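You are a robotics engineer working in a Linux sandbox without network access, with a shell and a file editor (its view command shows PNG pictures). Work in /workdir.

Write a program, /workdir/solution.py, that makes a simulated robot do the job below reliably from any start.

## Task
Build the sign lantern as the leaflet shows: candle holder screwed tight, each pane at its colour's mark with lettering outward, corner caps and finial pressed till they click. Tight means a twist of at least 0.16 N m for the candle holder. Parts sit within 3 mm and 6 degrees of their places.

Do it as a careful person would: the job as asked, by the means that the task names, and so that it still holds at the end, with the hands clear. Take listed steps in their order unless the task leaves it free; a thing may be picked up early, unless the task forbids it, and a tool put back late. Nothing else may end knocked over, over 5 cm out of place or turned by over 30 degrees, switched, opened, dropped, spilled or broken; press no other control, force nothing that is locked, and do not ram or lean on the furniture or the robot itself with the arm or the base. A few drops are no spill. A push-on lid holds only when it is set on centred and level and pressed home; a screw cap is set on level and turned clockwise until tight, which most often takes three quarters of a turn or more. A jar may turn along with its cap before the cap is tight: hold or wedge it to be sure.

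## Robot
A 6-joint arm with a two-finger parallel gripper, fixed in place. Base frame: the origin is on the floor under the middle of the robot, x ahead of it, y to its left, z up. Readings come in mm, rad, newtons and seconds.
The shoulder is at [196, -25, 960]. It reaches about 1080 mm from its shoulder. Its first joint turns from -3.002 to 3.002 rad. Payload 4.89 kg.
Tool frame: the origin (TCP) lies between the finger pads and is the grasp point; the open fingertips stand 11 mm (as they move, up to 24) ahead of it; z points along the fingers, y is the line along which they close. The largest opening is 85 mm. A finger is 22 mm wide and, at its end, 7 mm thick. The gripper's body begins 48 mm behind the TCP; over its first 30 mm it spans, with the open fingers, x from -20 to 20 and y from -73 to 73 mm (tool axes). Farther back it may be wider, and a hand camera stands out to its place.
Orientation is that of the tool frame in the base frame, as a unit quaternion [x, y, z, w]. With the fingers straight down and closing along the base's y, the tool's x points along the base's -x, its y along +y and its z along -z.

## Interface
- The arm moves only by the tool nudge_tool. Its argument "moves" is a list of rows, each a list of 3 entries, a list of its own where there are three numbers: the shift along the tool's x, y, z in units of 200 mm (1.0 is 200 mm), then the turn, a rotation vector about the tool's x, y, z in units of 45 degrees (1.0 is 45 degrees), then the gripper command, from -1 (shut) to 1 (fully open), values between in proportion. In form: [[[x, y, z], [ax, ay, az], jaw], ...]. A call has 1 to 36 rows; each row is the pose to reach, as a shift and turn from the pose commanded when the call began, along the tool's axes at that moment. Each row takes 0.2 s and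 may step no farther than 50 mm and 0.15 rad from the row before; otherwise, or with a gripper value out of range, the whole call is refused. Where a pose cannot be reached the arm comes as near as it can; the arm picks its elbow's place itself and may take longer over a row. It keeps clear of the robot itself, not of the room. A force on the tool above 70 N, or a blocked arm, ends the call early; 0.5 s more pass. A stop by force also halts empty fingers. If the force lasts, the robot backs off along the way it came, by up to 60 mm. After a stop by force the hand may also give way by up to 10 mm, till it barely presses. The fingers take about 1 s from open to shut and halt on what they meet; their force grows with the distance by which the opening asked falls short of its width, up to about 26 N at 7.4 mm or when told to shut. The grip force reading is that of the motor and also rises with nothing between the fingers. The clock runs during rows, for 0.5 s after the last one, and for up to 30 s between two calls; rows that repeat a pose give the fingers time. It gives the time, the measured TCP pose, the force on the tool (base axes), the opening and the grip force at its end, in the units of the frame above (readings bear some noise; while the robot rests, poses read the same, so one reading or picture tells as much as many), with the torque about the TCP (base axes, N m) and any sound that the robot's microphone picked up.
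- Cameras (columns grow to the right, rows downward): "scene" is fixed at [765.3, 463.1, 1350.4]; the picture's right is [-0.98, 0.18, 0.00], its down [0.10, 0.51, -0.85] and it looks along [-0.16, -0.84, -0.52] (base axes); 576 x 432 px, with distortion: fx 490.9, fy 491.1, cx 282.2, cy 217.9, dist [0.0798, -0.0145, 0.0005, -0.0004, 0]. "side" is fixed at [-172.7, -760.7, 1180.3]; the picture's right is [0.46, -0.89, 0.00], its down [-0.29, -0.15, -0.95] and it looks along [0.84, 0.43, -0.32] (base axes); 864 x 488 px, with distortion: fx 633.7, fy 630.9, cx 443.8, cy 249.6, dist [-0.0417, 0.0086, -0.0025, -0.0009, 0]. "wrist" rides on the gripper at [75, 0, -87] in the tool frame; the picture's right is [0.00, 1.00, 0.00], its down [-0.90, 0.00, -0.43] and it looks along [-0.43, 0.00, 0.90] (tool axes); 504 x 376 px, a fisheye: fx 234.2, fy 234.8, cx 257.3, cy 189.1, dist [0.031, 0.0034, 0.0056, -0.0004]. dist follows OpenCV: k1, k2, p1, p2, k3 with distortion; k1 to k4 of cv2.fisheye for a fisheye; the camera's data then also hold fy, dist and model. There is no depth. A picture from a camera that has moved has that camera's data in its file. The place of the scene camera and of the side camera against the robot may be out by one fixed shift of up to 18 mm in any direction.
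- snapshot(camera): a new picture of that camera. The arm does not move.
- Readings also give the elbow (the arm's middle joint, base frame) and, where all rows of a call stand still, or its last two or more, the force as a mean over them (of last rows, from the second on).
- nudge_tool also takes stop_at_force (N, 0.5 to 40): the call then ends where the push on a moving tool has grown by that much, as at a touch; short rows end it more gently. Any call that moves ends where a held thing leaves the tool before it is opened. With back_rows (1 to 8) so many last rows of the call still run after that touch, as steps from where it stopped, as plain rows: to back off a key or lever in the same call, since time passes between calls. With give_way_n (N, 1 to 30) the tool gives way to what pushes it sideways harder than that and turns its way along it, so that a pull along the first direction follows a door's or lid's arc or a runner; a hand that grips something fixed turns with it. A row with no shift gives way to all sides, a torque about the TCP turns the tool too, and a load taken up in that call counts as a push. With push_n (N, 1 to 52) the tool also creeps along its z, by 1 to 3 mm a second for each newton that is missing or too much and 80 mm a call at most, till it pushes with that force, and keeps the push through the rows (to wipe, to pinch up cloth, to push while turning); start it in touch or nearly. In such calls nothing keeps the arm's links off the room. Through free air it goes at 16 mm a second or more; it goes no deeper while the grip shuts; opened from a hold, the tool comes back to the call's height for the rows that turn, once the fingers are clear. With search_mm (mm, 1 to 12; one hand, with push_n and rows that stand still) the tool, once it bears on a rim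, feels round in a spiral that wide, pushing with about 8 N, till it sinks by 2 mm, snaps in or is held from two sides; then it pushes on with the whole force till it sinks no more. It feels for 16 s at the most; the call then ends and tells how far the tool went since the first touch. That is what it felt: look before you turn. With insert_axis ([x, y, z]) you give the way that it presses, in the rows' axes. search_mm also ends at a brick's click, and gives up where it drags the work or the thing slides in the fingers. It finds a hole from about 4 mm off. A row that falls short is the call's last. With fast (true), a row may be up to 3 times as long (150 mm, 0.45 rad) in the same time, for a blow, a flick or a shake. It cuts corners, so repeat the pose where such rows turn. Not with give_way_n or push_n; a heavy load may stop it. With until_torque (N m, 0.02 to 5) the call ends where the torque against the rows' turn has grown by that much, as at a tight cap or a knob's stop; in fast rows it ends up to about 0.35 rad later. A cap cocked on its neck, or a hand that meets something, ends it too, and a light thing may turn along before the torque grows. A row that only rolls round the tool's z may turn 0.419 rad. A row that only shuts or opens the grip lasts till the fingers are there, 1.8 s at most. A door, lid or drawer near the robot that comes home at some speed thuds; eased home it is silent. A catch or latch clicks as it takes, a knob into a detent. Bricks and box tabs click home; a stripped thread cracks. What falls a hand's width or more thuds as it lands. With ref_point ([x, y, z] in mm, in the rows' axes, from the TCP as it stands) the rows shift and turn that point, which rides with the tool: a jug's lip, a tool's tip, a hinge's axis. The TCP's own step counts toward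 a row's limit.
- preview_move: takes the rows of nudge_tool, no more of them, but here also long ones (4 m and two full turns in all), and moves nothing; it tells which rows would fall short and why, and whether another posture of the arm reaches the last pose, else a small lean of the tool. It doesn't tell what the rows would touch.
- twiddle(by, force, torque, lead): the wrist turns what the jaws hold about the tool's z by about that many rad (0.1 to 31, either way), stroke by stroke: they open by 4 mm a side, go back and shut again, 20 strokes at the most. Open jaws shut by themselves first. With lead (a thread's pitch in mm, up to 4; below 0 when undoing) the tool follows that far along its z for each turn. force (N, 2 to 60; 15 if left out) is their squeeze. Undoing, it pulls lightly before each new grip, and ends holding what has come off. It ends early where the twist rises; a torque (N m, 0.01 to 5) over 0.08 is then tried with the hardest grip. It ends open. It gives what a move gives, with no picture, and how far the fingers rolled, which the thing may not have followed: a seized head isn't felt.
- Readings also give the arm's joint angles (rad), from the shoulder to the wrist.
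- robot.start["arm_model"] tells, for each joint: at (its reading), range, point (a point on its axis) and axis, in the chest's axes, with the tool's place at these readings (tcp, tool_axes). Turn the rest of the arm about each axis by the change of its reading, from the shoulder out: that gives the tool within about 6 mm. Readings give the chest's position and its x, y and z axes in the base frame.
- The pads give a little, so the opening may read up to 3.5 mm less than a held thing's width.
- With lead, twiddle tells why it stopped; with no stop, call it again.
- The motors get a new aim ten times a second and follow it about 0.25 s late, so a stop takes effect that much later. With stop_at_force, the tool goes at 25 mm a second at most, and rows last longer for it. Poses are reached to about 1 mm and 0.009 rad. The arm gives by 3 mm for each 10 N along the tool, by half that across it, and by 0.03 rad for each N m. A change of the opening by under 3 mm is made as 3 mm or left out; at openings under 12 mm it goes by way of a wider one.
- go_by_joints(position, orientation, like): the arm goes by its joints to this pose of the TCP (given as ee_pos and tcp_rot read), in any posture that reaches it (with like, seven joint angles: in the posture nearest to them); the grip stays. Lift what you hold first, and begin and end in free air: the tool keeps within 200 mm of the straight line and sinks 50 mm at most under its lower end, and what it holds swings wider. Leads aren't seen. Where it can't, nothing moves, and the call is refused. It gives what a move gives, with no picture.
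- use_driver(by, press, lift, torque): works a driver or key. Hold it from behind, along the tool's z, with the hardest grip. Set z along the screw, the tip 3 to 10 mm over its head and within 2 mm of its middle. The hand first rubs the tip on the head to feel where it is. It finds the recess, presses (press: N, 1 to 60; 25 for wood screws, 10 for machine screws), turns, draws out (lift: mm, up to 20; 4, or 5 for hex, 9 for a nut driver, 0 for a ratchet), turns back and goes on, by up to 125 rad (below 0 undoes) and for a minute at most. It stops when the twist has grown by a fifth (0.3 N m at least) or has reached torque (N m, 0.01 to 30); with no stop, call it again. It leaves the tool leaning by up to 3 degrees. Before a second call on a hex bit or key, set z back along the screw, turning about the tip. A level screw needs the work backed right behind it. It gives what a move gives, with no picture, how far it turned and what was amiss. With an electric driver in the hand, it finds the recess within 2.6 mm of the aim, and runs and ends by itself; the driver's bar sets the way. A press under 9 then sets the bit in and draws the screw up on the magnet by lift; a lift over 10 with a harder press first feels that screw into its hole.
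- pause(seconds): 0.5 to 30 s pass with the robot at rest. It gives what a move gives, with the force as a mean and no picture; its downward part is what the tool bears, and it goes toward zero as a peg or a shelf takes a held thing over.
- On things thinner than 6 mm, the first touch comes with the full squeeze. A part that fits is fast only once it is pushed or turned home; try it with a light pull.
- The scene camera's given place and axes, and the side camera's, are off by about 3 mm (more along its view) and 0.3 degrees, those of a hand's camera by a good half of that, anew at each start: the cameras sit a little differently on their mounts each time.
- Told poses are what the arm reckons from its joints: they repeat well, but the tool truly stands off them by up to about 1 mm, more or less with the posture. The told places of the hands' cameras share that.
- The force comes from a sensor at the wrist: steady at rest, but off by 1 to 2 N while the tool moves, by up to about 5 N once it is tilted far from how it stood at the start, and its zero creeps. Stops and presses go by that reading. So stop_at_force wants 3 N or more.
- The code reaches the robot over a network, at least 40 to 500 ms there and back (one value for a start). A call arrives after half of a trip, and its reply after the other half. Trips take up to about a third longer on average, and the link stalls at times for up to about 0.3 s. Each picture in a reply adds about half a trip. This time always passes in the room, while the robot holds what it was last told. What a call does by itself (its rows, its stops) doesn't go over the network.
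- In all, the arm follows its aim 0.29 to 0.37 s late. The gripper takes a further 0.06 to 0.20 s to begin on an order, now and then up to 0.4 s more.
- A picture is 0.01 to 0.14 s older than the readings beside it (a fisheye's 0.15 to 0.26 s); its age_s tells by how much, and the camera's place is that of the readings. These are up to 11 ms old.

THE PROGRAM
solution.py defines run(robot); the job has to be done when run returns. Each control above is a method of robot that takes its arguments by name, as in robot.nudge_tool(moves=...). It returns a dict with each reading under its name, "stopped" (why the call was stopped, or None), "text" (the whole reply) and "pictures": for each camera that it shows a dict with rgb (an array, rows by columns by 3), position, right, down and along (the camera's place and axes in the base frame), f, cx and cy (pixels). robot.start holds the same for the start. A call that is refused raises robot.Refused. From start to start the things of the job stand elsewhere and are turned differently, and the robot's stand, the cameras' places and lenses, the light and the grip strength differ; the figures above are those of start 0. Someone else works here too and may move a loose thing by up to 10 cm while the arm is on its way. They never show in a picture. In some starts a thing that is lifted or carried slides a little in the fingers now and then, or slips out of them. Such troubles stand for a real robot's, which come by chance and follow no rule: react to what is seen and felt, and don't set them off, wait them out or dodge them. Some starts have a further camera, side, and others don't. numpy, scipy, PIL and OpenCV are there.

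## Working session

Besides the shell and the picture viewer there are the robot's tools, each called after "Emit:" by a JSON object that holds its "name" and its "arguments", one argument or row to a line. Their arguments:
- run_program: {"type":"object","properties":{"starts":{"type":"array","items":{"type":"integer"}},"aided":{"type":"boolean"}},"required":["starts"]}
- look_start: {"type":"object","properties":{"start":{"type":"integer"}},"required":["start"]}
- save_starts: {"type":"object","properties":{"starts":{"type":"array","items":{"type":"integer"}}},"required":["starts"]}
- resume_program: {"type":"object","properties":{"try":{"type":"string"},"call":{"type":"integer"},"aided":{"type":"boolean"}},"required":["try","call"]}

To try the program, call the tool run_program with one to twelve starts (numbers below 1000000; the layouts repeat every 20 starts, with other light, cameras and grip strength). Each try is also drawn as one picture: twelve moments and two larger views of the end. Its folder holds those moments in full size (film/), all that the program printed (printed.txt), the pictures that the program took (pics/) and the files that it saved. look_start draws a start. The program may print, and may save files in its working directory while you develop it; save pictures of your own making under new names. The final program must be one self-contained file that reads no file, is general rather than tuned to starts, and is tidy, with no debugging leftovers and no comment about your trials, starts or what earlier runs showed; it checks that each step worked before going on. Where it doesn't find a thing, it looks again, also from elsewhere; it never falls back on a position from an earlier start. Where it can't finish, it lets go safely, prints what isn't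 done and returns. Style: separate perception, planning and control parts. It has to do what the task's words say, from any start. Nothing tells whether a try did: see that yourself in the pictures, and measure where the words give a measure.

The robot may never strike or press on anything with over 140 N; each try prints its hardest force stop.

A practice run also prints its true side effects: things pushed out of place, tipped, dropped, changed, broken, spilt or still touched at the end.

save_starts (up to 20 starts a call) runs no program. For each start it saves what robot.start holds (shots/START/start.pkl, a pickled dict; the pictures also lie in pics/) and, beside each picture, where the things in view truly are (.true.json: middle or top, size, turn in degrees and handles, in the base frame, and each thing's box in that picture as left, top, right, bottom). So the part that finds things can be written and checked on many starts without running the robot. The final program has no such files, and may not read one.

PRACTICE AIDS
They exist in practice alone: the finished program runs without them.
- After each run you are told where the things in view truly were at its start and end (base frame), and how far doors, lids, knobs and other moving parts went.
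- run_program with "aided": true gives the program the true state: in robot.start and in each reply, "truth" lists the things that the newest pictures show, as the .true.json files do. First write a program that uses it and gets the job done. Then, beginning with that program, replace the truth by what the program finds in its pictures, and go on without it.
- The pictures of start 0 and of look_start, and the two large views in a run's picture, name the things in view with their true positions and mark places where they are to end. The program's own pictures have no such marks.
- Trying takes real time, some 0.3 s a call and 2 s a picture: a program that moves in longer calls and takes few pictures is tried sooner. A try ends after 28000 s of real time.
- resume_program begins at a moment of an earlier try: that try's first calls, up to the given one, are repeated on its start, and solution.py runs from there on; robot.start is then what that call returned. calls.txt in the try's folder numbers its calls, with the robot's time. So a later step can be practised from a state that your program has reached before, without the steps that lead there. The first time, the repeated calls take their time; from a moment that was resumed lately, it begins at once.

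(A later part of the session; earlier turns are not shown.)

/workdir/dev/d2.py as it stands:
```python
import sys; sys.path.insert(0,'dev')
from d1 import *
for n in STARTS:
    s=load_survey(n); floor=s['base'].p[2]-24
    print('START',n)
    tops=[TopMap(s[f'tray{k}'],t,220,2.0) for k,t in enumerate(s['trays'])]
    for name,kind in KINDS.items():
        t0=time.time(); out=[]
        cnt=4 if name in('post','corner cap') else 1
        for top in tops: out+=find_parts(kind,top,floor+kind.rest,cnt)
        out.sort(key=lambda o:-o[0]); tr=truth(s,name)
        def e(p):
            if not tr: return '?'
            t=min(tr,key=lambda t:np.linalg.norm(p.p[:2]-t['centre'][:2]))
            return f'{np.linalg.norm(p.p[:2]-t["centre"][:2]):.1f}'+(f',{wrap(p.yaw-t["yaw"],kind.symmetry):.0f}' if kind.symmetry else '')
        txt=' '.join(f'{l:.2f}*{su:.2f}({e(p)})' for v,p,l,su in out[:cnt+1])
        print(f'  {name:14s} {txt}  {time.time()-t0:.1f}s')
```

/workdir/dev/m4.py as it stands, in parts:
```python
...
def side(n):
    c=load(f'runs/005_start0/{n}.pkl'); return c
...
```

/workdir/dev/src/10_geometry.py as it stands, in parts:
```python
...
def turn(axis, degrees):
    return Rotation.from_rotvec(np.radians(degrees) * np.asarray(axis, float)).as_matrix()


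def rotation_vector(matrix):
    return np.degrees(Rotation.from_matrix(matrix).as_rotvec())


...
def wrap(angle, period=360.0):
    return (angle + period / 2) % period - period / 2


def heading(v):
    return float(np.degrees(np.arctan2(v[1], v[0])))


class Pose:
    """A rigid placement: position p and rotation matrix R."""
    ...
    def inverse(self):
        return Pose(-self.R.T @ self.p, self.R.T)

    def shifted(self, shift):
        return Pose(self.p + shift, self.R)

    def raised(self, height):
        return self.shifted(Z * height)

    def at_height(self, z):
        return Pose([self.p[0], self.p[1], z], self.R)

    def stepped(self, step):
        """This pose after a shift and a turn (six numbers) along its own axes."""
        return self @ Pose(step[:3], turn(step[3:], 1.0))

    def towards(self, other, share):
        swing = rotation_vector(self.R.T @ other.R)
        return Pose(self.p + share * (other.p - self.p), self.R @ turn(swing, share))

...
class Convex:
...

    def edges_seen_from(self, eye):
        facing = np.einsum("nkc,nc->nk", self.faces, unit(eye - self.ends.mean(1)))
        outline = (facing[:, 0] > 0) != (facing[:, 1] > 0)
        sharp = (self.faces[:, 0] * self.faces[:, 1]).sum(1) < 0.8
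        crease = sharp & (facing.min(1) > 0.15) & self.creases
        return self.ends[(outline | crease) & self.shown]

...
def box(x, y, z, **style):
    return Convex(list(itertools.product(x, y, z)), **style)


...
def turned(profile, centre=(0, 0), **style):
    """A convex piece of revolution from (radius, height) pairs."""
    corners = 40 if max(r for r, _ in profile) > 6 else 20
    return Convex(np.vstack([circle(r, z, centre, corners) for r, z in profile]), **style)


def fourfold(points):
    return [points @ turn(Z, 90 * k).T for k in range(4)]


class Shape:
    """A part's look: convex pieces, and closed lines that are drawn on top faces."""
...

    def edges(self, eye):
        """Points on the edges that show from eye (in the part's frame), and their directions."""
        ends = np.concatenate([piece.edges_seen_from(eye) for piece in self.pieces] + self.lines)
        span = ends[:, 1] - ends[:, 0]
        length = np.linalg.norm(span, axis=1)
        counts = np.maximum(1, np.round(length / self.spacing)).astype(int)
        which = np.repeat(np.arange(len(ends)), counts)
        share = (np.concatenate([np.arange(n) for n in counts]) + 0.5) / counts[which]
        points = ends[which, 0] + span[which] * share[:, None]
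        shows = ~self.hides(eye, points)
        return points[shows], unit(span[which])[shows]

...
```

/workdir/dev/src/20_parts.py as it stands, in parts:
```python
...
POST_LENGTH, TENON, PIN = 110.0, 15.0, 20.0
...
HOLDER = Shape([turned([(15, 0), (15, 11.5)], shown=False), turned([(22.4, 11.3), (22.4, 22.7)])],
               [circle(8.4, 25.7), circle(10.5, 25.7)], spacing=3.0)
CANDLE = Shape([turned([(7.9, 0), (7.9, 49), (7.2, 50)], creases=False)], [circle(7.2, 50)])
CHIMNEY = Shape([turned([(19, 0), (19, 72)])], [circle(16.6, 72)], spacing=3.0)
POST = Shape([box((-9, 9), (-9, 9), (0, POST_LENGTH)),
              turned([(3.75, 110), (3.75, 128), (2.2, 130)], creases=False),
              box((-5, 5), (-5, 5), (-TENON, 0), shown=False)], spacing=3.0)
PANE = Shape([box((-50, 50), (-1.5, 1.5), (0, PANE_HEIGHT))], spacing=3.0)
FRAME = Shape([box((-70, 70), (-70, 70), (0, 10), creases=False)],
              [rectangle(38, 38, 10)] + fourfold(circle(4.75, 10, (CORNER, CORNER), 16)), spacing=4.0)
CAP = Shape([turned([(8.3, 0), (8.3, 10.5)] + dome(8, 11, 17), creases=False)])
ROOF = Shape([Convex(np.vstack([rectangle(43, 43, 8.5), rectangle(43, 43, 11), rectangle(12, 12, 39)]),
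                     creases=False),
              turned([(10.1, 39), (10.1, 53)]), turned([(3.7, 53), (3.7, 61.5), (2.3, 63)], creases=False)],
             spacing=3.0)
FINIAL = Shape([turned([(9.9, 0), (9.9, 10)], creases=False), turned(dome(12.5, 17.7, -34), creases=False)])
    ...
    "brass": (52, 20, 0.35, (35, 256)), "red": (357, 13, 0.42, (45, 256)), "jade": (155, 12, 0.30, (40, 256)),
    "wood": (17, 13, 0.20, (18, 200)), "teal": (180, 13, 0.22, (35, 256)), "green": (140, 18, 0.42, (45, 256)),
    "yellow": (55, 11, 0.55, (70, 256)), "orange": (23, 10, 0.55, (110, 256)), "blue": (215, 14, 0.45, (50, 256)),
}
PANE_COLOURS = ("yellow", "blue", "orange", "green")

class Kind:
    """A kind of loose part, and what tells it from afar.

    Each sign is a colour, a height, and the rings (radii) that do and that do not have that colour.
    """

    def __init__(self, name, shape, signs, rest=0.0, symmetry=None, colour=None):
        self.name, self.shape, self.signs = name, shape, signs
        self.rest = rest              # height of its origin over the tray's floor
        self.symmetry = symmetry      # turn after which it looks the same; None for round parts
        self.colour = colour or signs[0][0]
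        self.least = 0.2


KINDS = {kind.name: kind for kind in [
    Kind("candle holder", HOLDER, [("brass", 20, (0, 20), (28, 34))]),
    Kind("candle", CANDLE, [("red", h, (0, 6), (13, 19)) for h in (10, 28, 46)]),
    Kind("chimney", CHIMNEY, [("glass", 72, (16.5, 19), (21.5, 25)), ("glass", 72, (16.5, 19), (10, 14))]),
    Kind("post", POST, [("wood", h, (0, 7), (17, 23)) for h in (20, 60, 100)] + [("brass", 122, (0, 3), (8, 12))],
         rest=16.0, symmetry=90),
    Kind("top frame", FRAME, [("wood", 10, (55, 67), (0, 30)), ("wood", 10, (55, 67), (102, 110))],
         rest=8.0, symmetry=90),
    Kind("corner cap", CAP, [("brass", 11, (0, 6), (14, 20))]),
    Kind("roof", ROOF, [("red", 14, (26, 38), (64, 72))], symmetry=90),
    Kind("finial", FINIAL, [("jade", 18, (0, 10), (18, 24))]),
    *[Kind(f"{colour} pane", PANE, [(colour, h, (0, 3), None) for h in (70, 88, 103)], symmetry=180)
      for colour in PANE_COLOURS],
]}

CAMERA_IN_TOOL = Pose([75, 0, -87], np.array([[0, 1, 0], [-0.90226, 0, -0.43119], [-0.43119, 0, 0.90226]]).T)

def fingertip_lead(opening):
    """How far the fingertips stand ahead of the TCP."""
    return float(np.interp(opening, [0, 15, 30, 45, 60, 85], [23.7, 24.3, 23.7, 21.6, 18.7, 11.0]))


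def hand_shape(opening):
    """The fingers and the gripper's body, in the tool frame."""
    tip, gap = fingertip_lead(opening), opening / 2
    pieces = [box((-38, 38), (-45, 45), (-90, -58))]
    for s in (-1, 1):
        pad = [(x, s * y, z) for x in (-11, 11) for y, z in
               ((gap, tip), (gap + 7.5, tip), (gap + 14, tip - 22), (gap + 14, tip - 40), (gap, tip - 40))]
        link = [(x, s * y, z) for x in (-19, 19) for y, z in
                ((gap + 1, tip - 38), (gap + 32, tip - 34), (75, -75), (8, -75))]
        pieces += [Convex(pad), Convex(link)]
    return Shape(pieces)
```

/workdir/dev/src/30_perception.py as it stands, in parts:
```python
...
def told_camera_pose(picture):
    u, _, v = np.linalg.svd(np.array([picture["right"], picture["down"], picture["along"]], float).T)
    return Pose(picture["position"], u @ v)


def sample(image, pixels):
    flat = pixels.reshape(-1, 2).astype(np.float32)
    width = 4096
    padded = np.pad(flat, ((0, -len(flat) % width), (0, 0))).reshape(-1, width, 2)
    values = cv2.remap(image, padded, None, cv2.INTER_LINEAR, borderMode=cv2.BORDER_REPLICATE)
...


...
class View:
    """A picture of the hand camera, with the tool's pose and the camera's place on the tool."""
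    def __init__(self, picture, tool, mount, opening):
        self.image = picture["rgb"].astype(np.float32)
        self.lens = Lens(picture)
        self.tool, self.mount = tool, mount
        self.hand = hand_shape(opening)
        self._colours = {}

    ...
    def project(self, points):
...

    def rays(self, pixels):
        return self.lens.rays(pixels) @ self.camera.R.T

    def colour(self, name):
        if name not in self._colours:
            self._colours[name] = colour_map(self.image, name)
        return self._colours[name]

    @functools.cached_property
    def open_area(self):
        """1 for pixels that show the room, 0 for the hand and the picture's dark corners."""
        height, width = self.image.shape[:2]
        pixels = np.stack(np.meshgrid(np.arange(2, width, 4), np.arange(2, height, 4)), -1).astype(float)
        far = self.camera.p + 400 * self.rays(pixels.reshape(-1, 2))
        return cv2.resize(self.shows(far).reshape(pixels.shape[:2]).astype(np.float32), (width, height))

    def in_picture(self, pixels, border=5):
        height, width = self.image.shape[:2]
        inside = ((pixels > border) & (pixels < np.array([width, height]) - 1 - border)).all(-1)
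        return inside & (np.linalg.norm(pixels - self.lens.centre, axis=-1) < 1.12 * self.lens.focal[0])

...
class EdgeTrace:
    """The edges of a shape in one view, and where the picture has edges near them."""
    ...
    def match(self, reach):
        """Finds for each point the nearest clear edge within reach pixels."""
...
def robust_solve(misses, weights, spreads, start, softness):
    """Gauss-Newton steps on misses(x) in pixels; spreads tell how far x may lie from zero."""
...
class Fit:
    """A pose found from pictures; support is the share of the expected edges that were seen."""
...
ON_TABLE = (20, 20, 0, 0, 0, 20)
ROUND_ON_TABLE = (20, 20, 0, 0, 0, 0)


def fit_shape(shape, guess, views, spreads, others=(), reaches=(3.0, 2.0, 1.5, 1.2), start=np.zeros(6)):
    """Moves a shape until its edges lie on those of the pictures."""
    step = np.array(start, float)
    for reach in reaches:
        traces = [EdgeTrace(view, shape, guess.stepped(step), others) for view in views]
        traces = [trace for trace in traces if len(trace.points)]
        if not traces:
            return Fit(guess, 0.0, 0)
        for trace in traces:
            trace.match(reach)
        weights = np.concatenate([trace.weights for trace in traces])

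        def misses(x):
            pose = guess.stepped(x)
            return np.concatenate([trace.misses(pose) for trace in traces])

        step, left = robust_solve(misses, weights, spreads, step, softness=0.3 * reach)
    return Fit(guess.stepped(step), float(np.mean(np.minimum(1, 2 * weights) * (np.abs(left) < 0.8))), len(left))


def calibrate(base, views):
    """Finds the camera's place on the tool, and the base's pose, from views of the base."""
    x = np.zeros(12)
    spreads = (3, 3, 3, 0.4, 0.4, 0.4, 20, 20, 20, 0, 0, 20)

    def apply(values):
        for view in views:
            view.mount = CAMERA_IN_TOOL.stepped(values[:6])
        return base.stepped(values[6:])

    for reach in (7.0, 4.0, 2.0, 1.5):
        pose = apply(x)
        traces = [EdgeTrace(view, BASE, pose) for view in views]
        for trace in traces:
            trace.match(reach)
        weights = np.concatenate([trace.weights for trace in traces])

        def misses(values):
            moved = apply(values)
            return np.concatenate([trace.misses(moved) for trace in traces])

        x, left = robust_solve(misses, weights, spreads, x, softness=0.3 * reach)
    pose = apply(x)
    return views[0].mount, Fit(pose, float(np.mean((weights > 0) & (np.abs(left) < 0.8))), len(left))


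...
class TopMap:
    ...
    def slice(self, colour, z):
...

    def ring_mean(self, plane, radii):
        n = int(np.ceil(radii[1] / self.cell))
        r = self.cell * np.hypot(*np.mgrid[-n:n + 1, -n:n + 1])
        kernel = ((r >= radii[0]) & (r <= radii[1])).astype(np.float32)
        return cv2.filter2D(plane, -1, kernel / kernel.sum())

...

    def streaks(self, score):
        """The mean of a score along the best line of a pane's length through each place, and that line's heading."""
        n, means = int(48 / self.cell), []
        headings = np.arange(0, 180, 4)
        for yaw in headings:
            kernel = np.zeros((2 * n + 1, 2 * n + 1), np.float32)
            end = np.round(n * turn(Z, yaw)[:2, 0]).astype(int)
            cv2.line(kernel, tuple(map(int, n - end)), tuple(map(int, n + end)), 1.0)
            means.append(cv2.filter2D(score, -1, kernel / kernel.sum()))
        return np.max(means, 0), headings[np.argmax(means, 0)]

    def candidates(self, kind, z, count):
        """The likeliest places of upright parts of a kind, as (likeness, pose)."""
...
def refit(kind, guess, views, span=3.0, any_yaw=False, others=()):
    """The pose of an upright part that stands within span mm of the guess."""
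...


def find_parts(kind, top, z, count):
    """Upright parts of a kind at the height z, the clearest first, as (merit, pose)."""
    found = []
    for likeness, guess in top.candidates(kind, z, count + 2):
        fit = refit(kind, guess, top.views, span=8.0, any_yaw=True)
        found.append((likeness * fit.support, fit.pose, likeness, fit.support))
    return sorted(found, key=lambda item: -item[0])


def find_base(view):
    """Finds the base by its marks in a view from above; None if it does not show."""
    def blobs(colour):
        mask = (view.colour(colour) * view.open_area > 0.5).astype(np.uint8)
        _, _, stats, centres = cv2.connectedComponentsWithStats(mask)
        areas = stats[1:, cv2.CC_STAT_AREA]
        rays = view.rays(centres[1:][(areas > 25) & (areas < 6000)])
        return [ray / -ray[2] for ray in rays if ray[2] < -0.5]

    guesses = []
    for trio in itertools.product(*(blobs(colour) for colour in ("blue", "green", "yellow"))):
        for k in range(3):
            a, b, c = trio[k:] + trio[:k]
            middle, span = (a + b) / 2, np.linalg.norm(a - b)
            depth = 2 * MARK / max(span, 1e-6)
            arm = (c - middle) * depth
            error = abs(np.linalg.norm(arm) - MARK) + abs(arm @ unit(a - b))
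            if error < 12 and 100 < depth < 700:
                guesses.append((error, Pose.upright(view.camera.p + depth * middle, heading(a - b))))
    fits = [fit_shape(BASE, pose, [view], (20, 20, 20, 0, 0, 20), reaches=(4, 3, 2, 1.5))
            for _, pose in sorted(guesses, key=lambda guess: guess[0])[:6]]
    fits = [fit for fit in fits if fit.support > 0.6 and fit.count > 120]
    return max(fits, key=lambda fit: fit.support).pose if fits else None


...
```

View /workdir/tmp/a.png

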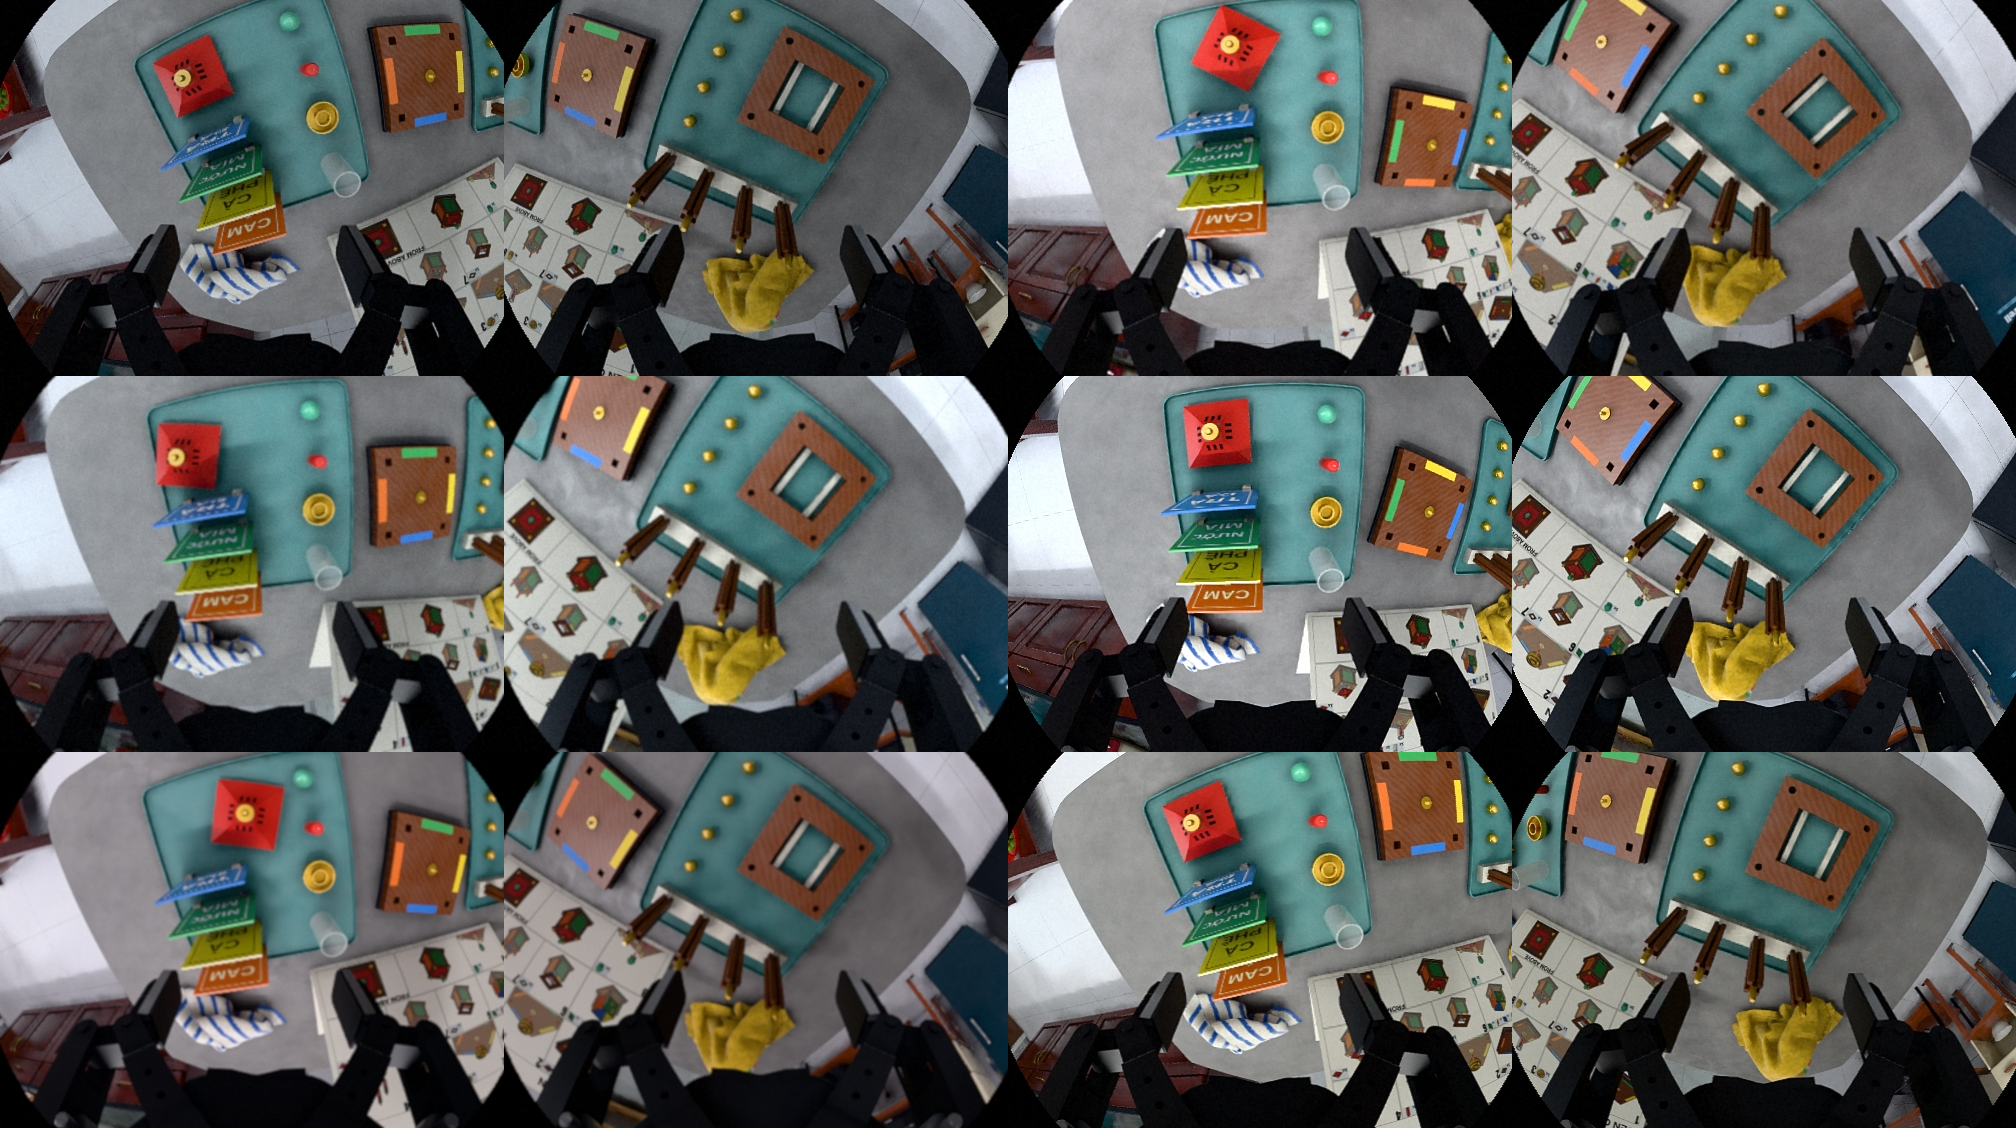

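```bash
cd /workdir && python - <<'E'
p='dev/src/20_parts.py'; s=open(p).read()
a=s.index('POST = Shape('); b=s.index('PANE = Shape(')
s=s[:a]+'''POST = Shape([box((2 * sx, 9 * sx), (2 * sy, 9 * sy), (0, POST_LENGTH)) for sx in (-1, 1) for sy in (-1, 1)]
             + [box((-4, 4), (-4, 4), (0, POST_LENGTH), shown=False), box((-5, 5), (-5, 5), (-TENON, 0), shown=False),
                turned([(3.75, 110), (3.75, 128), (2.2, 130)], creases=False)], spacing=4.0)
'''+s[b:]
s=s.replace('"green": (140, 18, 0.42, (45, 256)),','"green": (145, 18, 0.38, (45, 256)),').replace('"orange": (23, 10, 0.55, (110, 256))','"orange": (24, 9, 0.66, (110, 256))')
a=s.index('class Kind:'); b=s.index('CAMERA_IN_TOOL =')
s=s[:a]+'''class Kind:
    """A kind of loose part, and what tells it from afar.

    Each sign is a colour, a ring that has it and a ring that has not; a ring is (height, inner, outer radius).
    """

    def __init__(self, name, shape, signs, rest=0.0, symmetry=None):
        self.name, self.shape, self.signs = name, shape, signs
        self.rest = rest              # height of its origin over the tray's floor
        self.symmetry = symmetry      # turn after which it looks the same; None for round parts
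        self.colour = signs[0][0]
        self.least = 0.15


KINDS = {kind.name: kind for kind in [
    Kind("candle holder", HOLDER, [("brass", (20, 0, 20), (20, 28, 34))]),
    Kind("candle", CANDLE, [("red", (h, 0, 6), (h, 13, 19)) for h in (10, 28, 46)]),
    Kind("chimney", CHIMNEY, [("glass", (72, 16.5, 19), (72, 21.5, 25)), ("glass", (72, 16.5, 19), (72, 10, 14))]),
    Kind("post", POST, [("wood", (h, 0, 7), (h, 17, 23)) for h in (20, 50, 80, 104)], rest=16.0, symmetry=90),
    Kind("top frame", FRAME, [("wood", (10, 55, 67), (10, 0, 30)), ("wood", (10, 55, 67), (10, 102, 110))],
         rest=8.0, symmetry=90),
    Kind("corner cap", CAP, [("brass", (11, 0, 6), (11, 14, 20))]),
    Kind("roof", ROOF, [("red", (14, 26, 38), (14, 64, 72))], symmetry=90),
    Kind("finial", FINIAL, [("jade", (18, 0, 10), (18, 18, 24))]),
    *[Kind(f"{colour} pane", PANE, [(colour, (h, 0, 3), (120, 0, 3)) for h in (85, 102)], symmetry=180)
      for colour in PANE_COLOURS],
]}

'''+s[b:]
open(p,'w').write(s)
p='dev/src/30_perception.py'; s=open(p).read()
a=s.index('    def ring_mean'); b=s.index('    def streaks')
s=s[:a]+'''    def ring_mean(self, colour, z, ring):
        height, inner, outer = ring
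        n = int(np.ceil(outer / self.cell))
        r = self.cell * np.hypot(*np.mgrid[-n:n + 1, -n:n + 1])
        kernel = ((r >= inner) & (r <= outer)).astype(np.float32)
        return cv2.filter2D(self.slice(colour, z + height), -1, kernel / kernel.sum())

    def likeness(self, kind, z):
        scores = [self.ring_mean(colour, z, inside) - self.ring_mean(colour, z, outside)
                  for colour, inside, outside in kind.signs]
        return (np.mean(scores, 0) + np.min(scores, 0)) / 2

'''+s[b:]
open(p,'w').write(s)
E
sed -i 's/,t,220,2.0/,t,250,2.0/' dev/d2.py; python dev/d2.py | grep -E "START|post|pane"
```

```text
START 21
  post           0.59*0.81(0.2,-1) 0.56*0.80(0.5,-1) 0.56*0.77(0.3,-0) 0.55*0.77(0.6,-2) 0.28*0.41(261.9,5)  5.3s
  yellow pane    0.93*0.61(1.0,-0) 0.74*0.45(672.8,-46)  0.9s
  blue pane      0.78*0.70(1.0,0) 0.61*0.39(29.2,-0)  0.9s
  orange pane    0.86*0.60(0.5,0) 0.67*0.43(19.6,-3)  0.8s
  green pane     0.86*0.65(1.3,0) 0.67*0.46(28.6,-0)  0.9s
START 42
  post           0.59*0.81(1.1,-2) 0.56*0.77(1.8,-0) 0.53*0.80(0.8,0) 0.52*0.77(1.1,-3) 0.35*0.38(251.2,0)  4.2s
  yellow pane    0.96*0.66(1.2,-0) 0.73*0.50(22.2,0)  0.8s
  blue pane      0.81*0.60(2.0,-0) 0.63*0.42(21.4,-3)  0.7s
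  orange pane    0.86*0.71(2.2,0) 0.67*0.53(17.1,0)  0.6s
  green pane     0.87*0.63(1.6,-0) 0.67*0.47(18.7,-0)  0.6s
START 63
  post           0.64*0.70(1.1,-1) 0.64*0.70(1.1,-4) 0.57*0.69(1.0,-6) 0.60*0.61(0.7,5) 0.35*0.30(201.4,1)  4.4s
  yellow pane    0.95*0.54(3.3,-0) 0.72*0.39(22.0,-0)  0.8s
  blue pane      0.84*0.65(0.8,-0) 0.65*0.38(34.8,-0)  0.8s
  orange pane    0.83*0.56(1.0,0) 0.62*0.40(18.2,-1)  0.7s
  green pane     0.89*0.61(0.9,-0) 0.70*0.46(17.8,0)  0.8s
START 90
  post           0.55*0.84(2.4,-1) 0.53*0.84(1.1,-1) 0.55*0.80(0.5,-2) 0.51*0.79(2.0,-3) 0.35*0.32(273.7,3)  5.1s
  yellow pane    0.95*0.76(1.2,-0) 0.73*0.51(24.2,-0)  0.9s
  blue pane      0.88*0.70(0.8,-0) 0.67*0.51(23.7,-0)  0.8s
  orange pane    0.89*0.74(2.2,-0) 0.70*0.56(21.8,-0)  0.7s
  green pane     0.85*0.66(1.6,-0) 0.65*0.50(24.1,-0)  0.7s
START 112
  post           0.61*0.69(1.3,-1) 0.60*0.64(1.0,-6) 0.61*0.59(1.2,3) 0.62*0.42(3.6,-45) 0.23*0.33(436.2,-31)  4.6s
  yellow pane    0.96*0.58(1.9,1) 0.74*0.39(28.5,2)  0.8s
  blue pane      0.74*0.46(4.0,-1) 0.65*0.34(22.4,1)  0.8s
  orange pane    0.85*0.54(0.7,1) 0.64*0.39(17.6,1)  0.7s
  green pane     0.88*0.56(0.6,1) 0.67*0.34(23.3,1)  0.8s
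START 133
  post           0.58*0.80(0.8,1) 0.56*0.83(1.0,-1) 0.58*0.80(0.3,-1) 0.55*0.78(0.8,-1) 0.27*0.44(311.9,12)  4.7s
  yellow pane    0.95*0.63(1.5,-1) 0.73*0.46(19.9,0)  0.8s
  blue pane      0.77*0.72(1.0,0) 0.62*0.40(19.9,0)  0.8s
  orange pane    0.89*0.69(0.3,0) 0.66*0.50(20.4,0)  0.7s
  green pane     0.87*0.67(1.0,0) 0.67*0.49(22.2,0)  0.8s
```

```bash
cd /workdir && python - <<'E'
p='dev/src/10_geometry.py'; s=open(p).read()
s=s.replace('''    def edges_seen_from(self, eye):''','''    def distances(self, points):
        """How far points lie outside this piece, at the least."""
        return (points @ self.planes[:, :3].T + self.planes[:, 3]).max(1)

    def skin(self, spacing):
        """Points all over the piece."""
        corners = self.ends.reshape(-1, 3)
        axes = [np.linspace(low, high, int((high - low) / spacing) + 2)
                for low, high in zip(corners.min(0), corners.max(0))]
        grid = np.stack(np.meshgrid(*axes), -1).reshape(-1, 3)
        return np.vstack([np.unique(corners, axis=0), grid[np.abs(self.distances(grid) + 0.4 * spacing) < 0.5 * spacing]])

    def edges_seen_from(self, eye):''')
s=s.replace('''    def edges(self, eye):''','''    @functools.cached_property
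    def skin(self):
        return np.vstack([piece.skin(8.0) for piece in self.pieces])

    def edges(self, eye):''')
open(p,'w').write(s)

p='dev/src/20_parts.py'; s=open(p).read()
s=s.replace('''def hand_shape(opening):
    """The fingers and the gripper's body, in the tool frame."""
    tip, gap = fingertip_lead(opening), opening / 2
    pieces = [box((-38, 38), (-45, 45), (-90, -58))]''','''@functools.lru_cache(maxsize=None)
def hand_shape(opening):
    """The fingers and the gripper's body, in the tool frame."""
    tip, gap = fingertip_lead(opening), opening / 2
    pieces = [box((-38, 38), (-45, 45), (-90, -58))]''')
s+='''

WRIST = Shape([box((35, 100), (-25, 25), (-125, -70)), turned([(48, -90), (48, -220)])])
'''
open(p,'w').write(s)

p='dev/src/30_perception.py'; s=open(p).read()
s=s.replace("self.hand = hand_shape(opening)","self.hand = hand_shape(round(opening))")
a=s.index('def fit_shape('); b=s.index('def calibrate(')
s=s[:a]+'''def fit_shape(shape, guess, views, spreads, others=(), reaches=(3.0, 2.0, 1.5, 1.2), pivot=None):
    """Moves a shape until its edges lie on those of the pictures; spreads are along the pivot's axes."""
    pivot = pivot or guess
    offset, step = pivot.inverse() @ guess, np.zeros(6)
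    for reach in reaches:
        traces = [EdgeTrace(view, shape, pivot.stepped(step) @ offset, others) for view in views]
        traces = [trace for trace in traces if len(trace.points)]
        if not traces:
            return Fit(guess, 0.0, 0)
        for trace in traces:
            trace.match(reach)
        weights = np.concatenate([trace.weights for trace in traces])

        def misses(x):
            pose = pivot.stepped(x) @ offset
            return np.concatenate([trace.misses(pose) for trace in traces])

        step, left = robust_solve(misses, weights, spreads, step, softness=0.3 * reach)
    support = np.mean(np.minimum(1, 2 * weights) * (np.abs(left) < 0.8))
    return Fit(pivot.stepped(step) @ offset, float(support), len(left))


def fit_held(shape, guess, view):
    """The pose of a part in the fingers, which may have slid down from the guess."""
    fits = [fit_shape(shape, guess.raised(-slide), [view], IN_HAND, reaches=(2.0, 1.5), pivot=view.tool)
            for slide in range(0, 24, 2)]
    best = max(enumerate(fits), key=lambda item: item[1].support - 0.003 * item[0])[1]
    return fit_shape(shape, best.pose, [view], IN_HAND, reaches=(1.5, 1.2), pivot=view.tool)


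'''+s[b:]
s=s.replace("ROUND_ON_TABLE = (20, 20, 0, 0, 0, 0)\n","ROUND_ON_TABLE = (20, 20, 0, 0, 0, 0)\nIN_HAND = (0.5, 0.5, 2, 0.3, 1, 0.3)\n")
a=s.index('def find_parts('); b=s.index('def find_base(')
s=s[:a]+'''def find_parts(kind, top, z, count):
    """Upright parts of a kind at the height z, as (merit, pose)."""
    found = []
    for likeness, guess in top.candidates(kind, z, count + 1):
        fit = refit(kind, guess, top.views, span=8.0, any_yaw=kind.shape is not POST)
        found.append((likeness * fit.support, fit.pose))
    return found


def rails_run_along_x(frame, views):
    """Whether the pale rails that show in the top frame's window run along its x."""
    rails = np.array([[x, y, 0.0] for x in range(-16, 17, 4) for y in (-25, 25)])
    paleness = [np.mean([sample(view.image, view.project(frame @ points)).min(1).mean() for view in views])
                for points in fourfold(rails)[:2]]
    return paleness[0] > paleness[1]


'''+s[b:]
open(p,'w').write(s)
E
cat > dev/src/35_planning.py <<'E'


# ======================================================================================
# Planning
# ======================================================================================


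def tool_rotation(facing, lean=0.0):
    """Fingers down, the camera's side towards the heading facing; lean swings the tips away from that side."""
    return turn(Z, facing) @ turn(X, 180) @ turn(Y, -lean)


def facing_of(tool):
    return heading(tool.R[:, 1]) + 90.0


def viewpoint(target, distance, facing, lean=0.0):
    """The tool's pose from which the hand camera sees a place from that far."""
    R = tool_rotation(facing, lean)
    return Pose(target - R @ (CAMERA_IN_TOOL.p + distance * (turn(Y, -8) @ Z)), R)


class Reach:
    """What the arm's first and last joints allow."""

    def __init__(self, axis):
        self.axis = np.array([axis[0], axis[1], 0.0])

    def bearing(self, p):
        """The heading from the arm's first joint to a place."""
        return heading(p - self.axis)

    def easy_facing(self, p):
        return self.bearing(p) + 180.0

    def wrist_roll(self, tool):
        """How far the tool is turned from the middle of the last joint's range."""
        return wrap(facing_of(tool) - self.bearing(tool.p) - 168.0)


class Grip:
    """How a kind of part is taken: the TCP in the part's frame, the width there, and the tool's lean."""

    def __init__(self, height, width, lean=0.0, aside=0.0, spare=18.0):
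        self.point, self.width, self.lean = np.array([0.0, aside, height]), width, lean
        self.opening = width + spare

    def tool(self, part_pose):
        return part_pose @ Pose(self.point, tool_rotation(0.0, self.lean))


GRIPS = {HOLDER: Grip(27, 44.6), CANDLE: Grip(43, 16), CHIMNEY: Grip(54, 38), POST: Grip(95, 18, lean=32),
         PANE: Grip(98, 3), FRAME: Grip(19, 32, aside=54), CAP: Grip(26.5, 16.8), ROOF: Grip(64.7, 20),
         FINIAL: Grip(27, 24.8)}


class Part:
    """A part of the kit, and where it was last seen."""

    def __init__(self, kind, pose):
        self.kind, self.shape, self.pose = kind, kind.shape, pose
        self.grip = GRIPS[kind.shape]
        self.period = kind.symmetry or 15       # the turn from one way of taking it to the next
        self.seat = None                        # its pose on the base, once it is fitted


def clearance(points, obstacles, enough=25.0):
    """How far points keep from (shape, pose) pairs."""
    least = enough
    for shape, pose in obstacles:
        local = pose.inverse() @ points
        for piece in shape.pieces:
            near = local[np.linalg.norm(local - piece.centre, axis=1) < piece.radius + least]
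            if len(near):
                least = min(least, piece.distances(near).min())
    return least


def hand_points(opening):
    return np.vstack([hand_shape(round(opening)).skin, WRIST.skin])


def variants(pose, period):
    return [pose @ Pose(R=turn(Z, yaw)) for yaw in range(0, 360, period)]


def awkwardness(tool, opening, obstacles, reach):
    """Grows as the hand comes close to things, and as the wrist has to turn."""
    roll = abs(wrap(facing_of(tool) - reach.easy_facing(tool.p)))
    room = clearance(tool @ hand_points(opening), obstacles, enough=15.0)
    return (roll / 45) ** 2 + (15 - room) + 100 * (abs(reach.wrist_roll(tool)) > 160)


def travel_height(start, end, points, obstacles, reach):
    """The least height of the TCP at which the points, riding with the tool, clear all things on the way."""
    count = int(np.linalg.norm(end.p - start.p) / 30 + np.linalg.norm(rotation_vector(start.R.T @ end.R)) / 15) + 2
    z = max(start.p[2], end.p[2])
    for pose in between(start, end, np.linspace(0, 1, count + 1)[1:-1], reach):
        while clearance(pose.at_height(z) @ points, obstacles) < 12:
            z += 8
    return z


def swing_between(start, end, reach):
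    """The turn about the vertical from one pose to another that keeps the last joint within its range."""
    return wrap(reach.bearing(end.p) - reach.bearing(start.p)) + reach.wrist_roll(end) - reach.wrist_roll(start)


def between(start, end, shares, reach):
    swing = swing_between(start, end, reach)
    unswung = Pose(end.p, turn(Z, -swing) @ end.R)
    poses = [start.towards(unswung, share) for share in shares]
    return [Pose(pose.p, turn(Z, swing * share) @ pose.R) for share, pose in zip(shares, poses)]
E
cat > dev/src/40_control.py <<'E'


# ======================================================================================
# Control
# ======================================================================================


class Trouble(Exception):
    """A step did not work out as it should."""


class Slipped(Trouble):
    """The held part has left the fingers."""


class Arm:
    """Moves the arm and the fingers, and keeps their latest readings."""

    ROW_SHIFT, ROW_TURN, CALL_ROWS = 42.0, 7.8, 36

    def __init__(self, robot):
        self.robot = robot
        self.jaw = 1.0
        self.mount = CAMERA_IN_TOOL
        self.reach = Reach(np.array(robot.start["arm_model"]["point"][0]) + robot.start["chest position"])
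        self.camera_offsets = []
        self._read(robot.start)
        self.aim = self.tool

    def _read(self, reply):
        self.tool = Pose(reply["ee_pos"], Rotation.from_quat(reply["tcp_rot"]).as_matrix())
        self.force, self.torque = np.array(reply["contact_force"]), np.array(reply["ft_torque"])
        self.opening, self.stopped, self.text = reply["grip_width"], reply["stopped"], reply["text"]

    def send(self, poses, **options):
        """One call through the given poses. Returns whether it ran to its end."""
        start = self.aim
        steps = [start.inverse() @ pose for pose in poses]
        rows = [[(step.p / 200).tolist(), (rotation_vector(step.R) / 45).tolist(), self.jaw] for step in steps]
        self._read(self.robot.nudge_tool(moves=rows, **options))
        if "the measured one" in self.text:
            self.aim = self.tool
        elif self.stopped or "push_n" in options:
            turned_too = not np.allclose(start.R, poses[-1].R, atol=1e-6)
            self.aim = Pose(self.tool.p, self.tool.R if turned_too else start.R)
        else:
            self.aim = poses[-1]
        if self.stopped and "left the tool" in self.stopped:
            raise Slipped("it slipped out of the fingers")
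        return not self.stopped

    def _leg(self, start, end, speed):
        """Rows along a straight line, easing in and out."""
        swing = swing_between(start, end, self.reach)
        angle = abs(swing) + np.linalg.norm(rotation_vector(start.R.T @ turn(Z, -swing) @ end.R))
        size = max(np.linalg.norm(end.p - start.p) / self.ROW_SHIFT, angle / self.ROW_TURN) / speed
        count = int(np.ceil(size)) + 3
        ramp = np.minimum(1.0, np.minimum(np.arange(1, count + 1), np.arange(count, 0, -1)) / 4)
        return between(start, end, np.cumsum(ramp) / ramp.sum(), self.reach)

    def move(self, *stops, speed=1.0):
        """Goes through free air by way of the given poses."""
        poses, last = [], self.aim
        for stop in stops:
            if np.linalg.norm(stop.p - last.p) > 0.05 or not np.allclose(stop.R, last.R, atol=1e-3):
                poses += self._leg(last, stop, speed)
                last = stop
        poses.append(last)
        while poses:
            count = 1
            while (count < min(len(poses), self.CALL_ROWS)
                   and np.linalg.norm(rotation_vector(self.aim.R.T @ poses[count].R)) < 165):
                count += 1
            if not self.send(poses[:count]):
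                raise Trouble(f"the arm was stopped: {self.stopped}")
            poses = poses[count:]
        if np.linalg.norm(self.tool.p - self.aim.p) > 1.5:
            self.aim = Pose(self.tool.p, self.aim.R)

    def settle(self, target, point=np.zeros(3)):
        """Corrects the pose in small steps until a point that rides with the tool is where target puts it."""
        for _ in range(4):
            twist = rotation_vector(target.R @ self.tool.R.T)
            twist = twist * (np.abs(twist) > 0.4)
            error = target @ point - Pose(self.tool.p, turn(twist, 1.0) @ self.tool.R) @ point
            error = error * (np.abs(error) > [0.58, 0.58, 1.5])
            if not twist.any() and not error.any():
                return
            self.move(Pose(self.aim.p + error, turn(twist, 1.0) @ self.aim.R))

    def feel(self, shift, force=4.0, row=1.0):
        """Goes slowly by a shift until something pushes back. Returns whether it did."""
        count = int(np.ceil(np.linalg.norm(shift) / row))
        poses = [self.aim.shifted(shift * (k + 1) / count) for k in range(count)]
        for k in range(0, count, self.CALL_ROWS):
            if not self.send(poses[k:k + self.CALL_ROWS], stop_at_force=force):
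                return True
        return False

    def press(self, force, rows=6, **options):
        """Pushes straight down with a force."""
        self.send([self.aim] * rows, push_n=force, insert_axis=(self.aim.R.T @ -Z).tolist(), **options)

    def set_opening(self, opening):
        """Takes effect with the next move."""
        self.jaw = float(np.clip(2 * opening / 85 - 1, -1, 1))

    def work_fingers(self, opening):
        self.set_opening(opening)
        self.send([self.aim] * 3)

    def look(self):
        """A picture of the hand camera; it also gives the finest reading of the tool's pose."""
        picture = self.robot.snapshot(camera="wrist")["pictures"]["wrist"]
        tool = told_camera_pose(picture) @ CAMERA_IN_TOOL.inverse()
        if len(self.camera_offsets) < 12:
            self.camera_offsets.append(tool.p - self.tool.p)
        self.tool = tool.shifted(-np.mean(self.camera_offsets, 0))
        return View(picture, self.tool, self.mount, self.opening)
E
grep -h -i -E "stopped|commanded" runs/00[567]_start0/printed.txt | head -8; head -c 1500 runs/005_start0/calls.txt; ls runs/005_start0 | head -20; ls runs/005_start0/pics | head
```

```text
[2.3s] t=61.0 p=[ 559.6 -269.8  740.9] err=[-0.4  0.2  5.9] rerr=[ 0.06 -0.15  0.33] F=[0.6, 0.1, 1.8] T=[-0.01, 0.05, 0.02] w=85.2 gf=0.0 stop=stopped in row 15: the force on the tool changed by as much as was asked; the commanded pose now lies on the row's line, as far along as the tool got pics=[]
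stopped in row 15: the force on the tool changed by as much as was asked; the commanded pose now lies on the row's line, as far along as the tool got
[1.5s] t=68.8 p=[ 560.6 -270.   748.7] err=[ 0.6  0.  13.7] rerr=[ 0.    0.   -0.15] F=[0.6, 0.0, 1.5] T=[0.01, 0.07, 0.01] w=60.4 gf=0.1 stop=stopped in row 10: the force on the tool changed by as much as was asked; the commanded pose now lies on the row's line, as far along as the tool got pics=[]
[1.6s] t=76.1 p=[ 559.9 -270.2  751.6] err=[-0.1 -0.2 16.6] rerr=[-0.   -0.    0.15] F=[0.2, 0.5, 1.6] T=[-0.08, 0.01, 0.02] w=45.1 gf=0.0 stop=stopped in row 9: the force on the tool changed by as much as was asked; the commanded pose now lies on the row's line, as far along as the tool got pics=[]
[1.3s] t=83.2 p=[ 559.8 -270.1  753.7] err=[-0.2 -0.1 18.7] rerr=[0. 0. 0.] F=[-0.1, 0.2, 1.3] T=[-0.04, -0.02, 0.0] w=30.4 gf=0.1 stop=stopped in row 8: the force on the tool changed by as much as was asked; the commanded pose now lies on the row's line, as far along as the tool got pics=[]
[1.5s] t=90.0 p=[ 560.2 -270.3  754.3] err=[ 0.2 -0.3 19.3] rerr=[0. 0. 0.] F=[0.1, 0.5, 1.2] T=[-0.08, 0.03, 0.0] w=15.1 gf=0.1 stop=stopped in row 8: the force on the tool changed by as much as was asked; the commanded pose now lies on the row's line, as far along as the tool got pics=[]
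[1.2s] t=96.8 p=[ 559.4 -269.2  753.7] err=[-0.6  0.8 18.7] rerr=[0. 0. 0.] F=[0.1, 0.3, 1.1] T=[-0.02, 0.0, 0.0] w=0.0 gf=18.6 stop=stopped in row 8: the force on the tool changed by as much as was asked; the commanded pose now lies on the row's line, as far along as the tool got pics=[]
[3.1s] t=254.3 p=[ 625.3 -562.3  813.2] err=[-0.7 -0.3 12.7] rerr=[-0.02  0.26 -0.18] F=[0.7, -0.3, 1.2] T=[0.08, -0.02, -0.01] w=37.9 gf=25.9 stop=stopped in row 13: the force on the tool changed by as much as was asked; the commanded pose now lies on the row's line, as far along as the tool got pics=[]
1 1.6 s nudge_tool
2 6.3 s nudge_tool
3 8.6 s nudge_tool
4 9.8 s pause
5 11.1 s pause
6 11.4 s snapshot
7 13.8 s nudge_tool
8 15.1 s pause
9 16.3 s pause
10 16.8 s snapshot
11 20.2 s nudge_tool
12 21.5 s pause
13 22.8 s pause
14 23.1 s snapshot
15 27.3 s nudge_tool
16 28.5 s pause
17 29.8 s pause
18 30.1 s snapshot
19 37.3 s nudge_tool
20 38.6 s pause
21 39.9 s pause
22 40.1 s snapshot
23 42.1 s nudge_tool
24 43.4 s pause
25 44.7 s pause
26 44.9 s snapshot
27 49.3 s nudge_tool
28 50.6 s pause
29 51.9 s pause
30 52.1 s snapshot
31 54.5 s nudge_tool
32 55.6 s nudge_tool
33 57.3 s nudge_tool
34 61.0 s nudge_tool
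35 62.8 s nudge_tool
36 63.0 s snapshot
37 64.6 s nudge_tool
38 65.9 s nudge_tool
39 68.8 s nudge_tool
40 70.0 s nudge_tool
41 70.3 s snapshot
42 72.0 s nudge_tool
43 73.3 s nudge_tool
44 76.1 s nudge_tool
45 77.4 s nudge_tool
46 77.7 s snapshot
47 79.5 s nudge_tool
48 80.8 s nudge_tool
49 83.2 s nudge_tool
50 84.5 s nudge_tool
51 84.8 s snapshot
52 86.4 s nudge_tool
53 87.7 s nudge_tool
54 90.0 s nudge_tool
55 91.3 s nudge_tool
56 91.6 s snapshot
57 93.0 s nudge_tool
58 94.4 s nudge_tool
59 96.8 s nudge_tool
60 98.1 s nudge_tool
61 98.4 s snapshot
62 101.1 s nudge_tool
63 104.0 s nudge_tool
64 105.9 s nudge_tool
65 108.2 s nudge_tool
66 109.9 s nudge_tool
67 110.1 s snapshot
68 112.6 s nudge_tool
69 112.8 s snapshot
70 113.3 s snapshot
71 115.8 s nudge_tool
72 118.4 s nudge_tool
73 120.2 s pause
74 120.5 s snapshot
75 123.1 s nudge_tool
76 127.6 s nudge_tool
77 127.9 s cal0.pkl
cal1.pkl
cal2.pkl
cal3.pkl
cal4.pkl
cal5.pkl
cal6.pkl
calls.txt
candle_grip.pkl
candle_gripS.pkl
candle_held.pkl
candle_pre.pkl
candle_s0.pkl
candle_s1.pkl
cap_grip.pkl
cap_gripS.pkl
cap_held.pkl
cap_pre.pkl
cap_s0.pkl
cap_s1.pkl
000_scene.json
000_scene.png
000_side.json
000_side.png
000_wrist.json
000_wrist.png
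007_wrist.json
007_wrist.png
012_wrist.json
012_wrist.png
```

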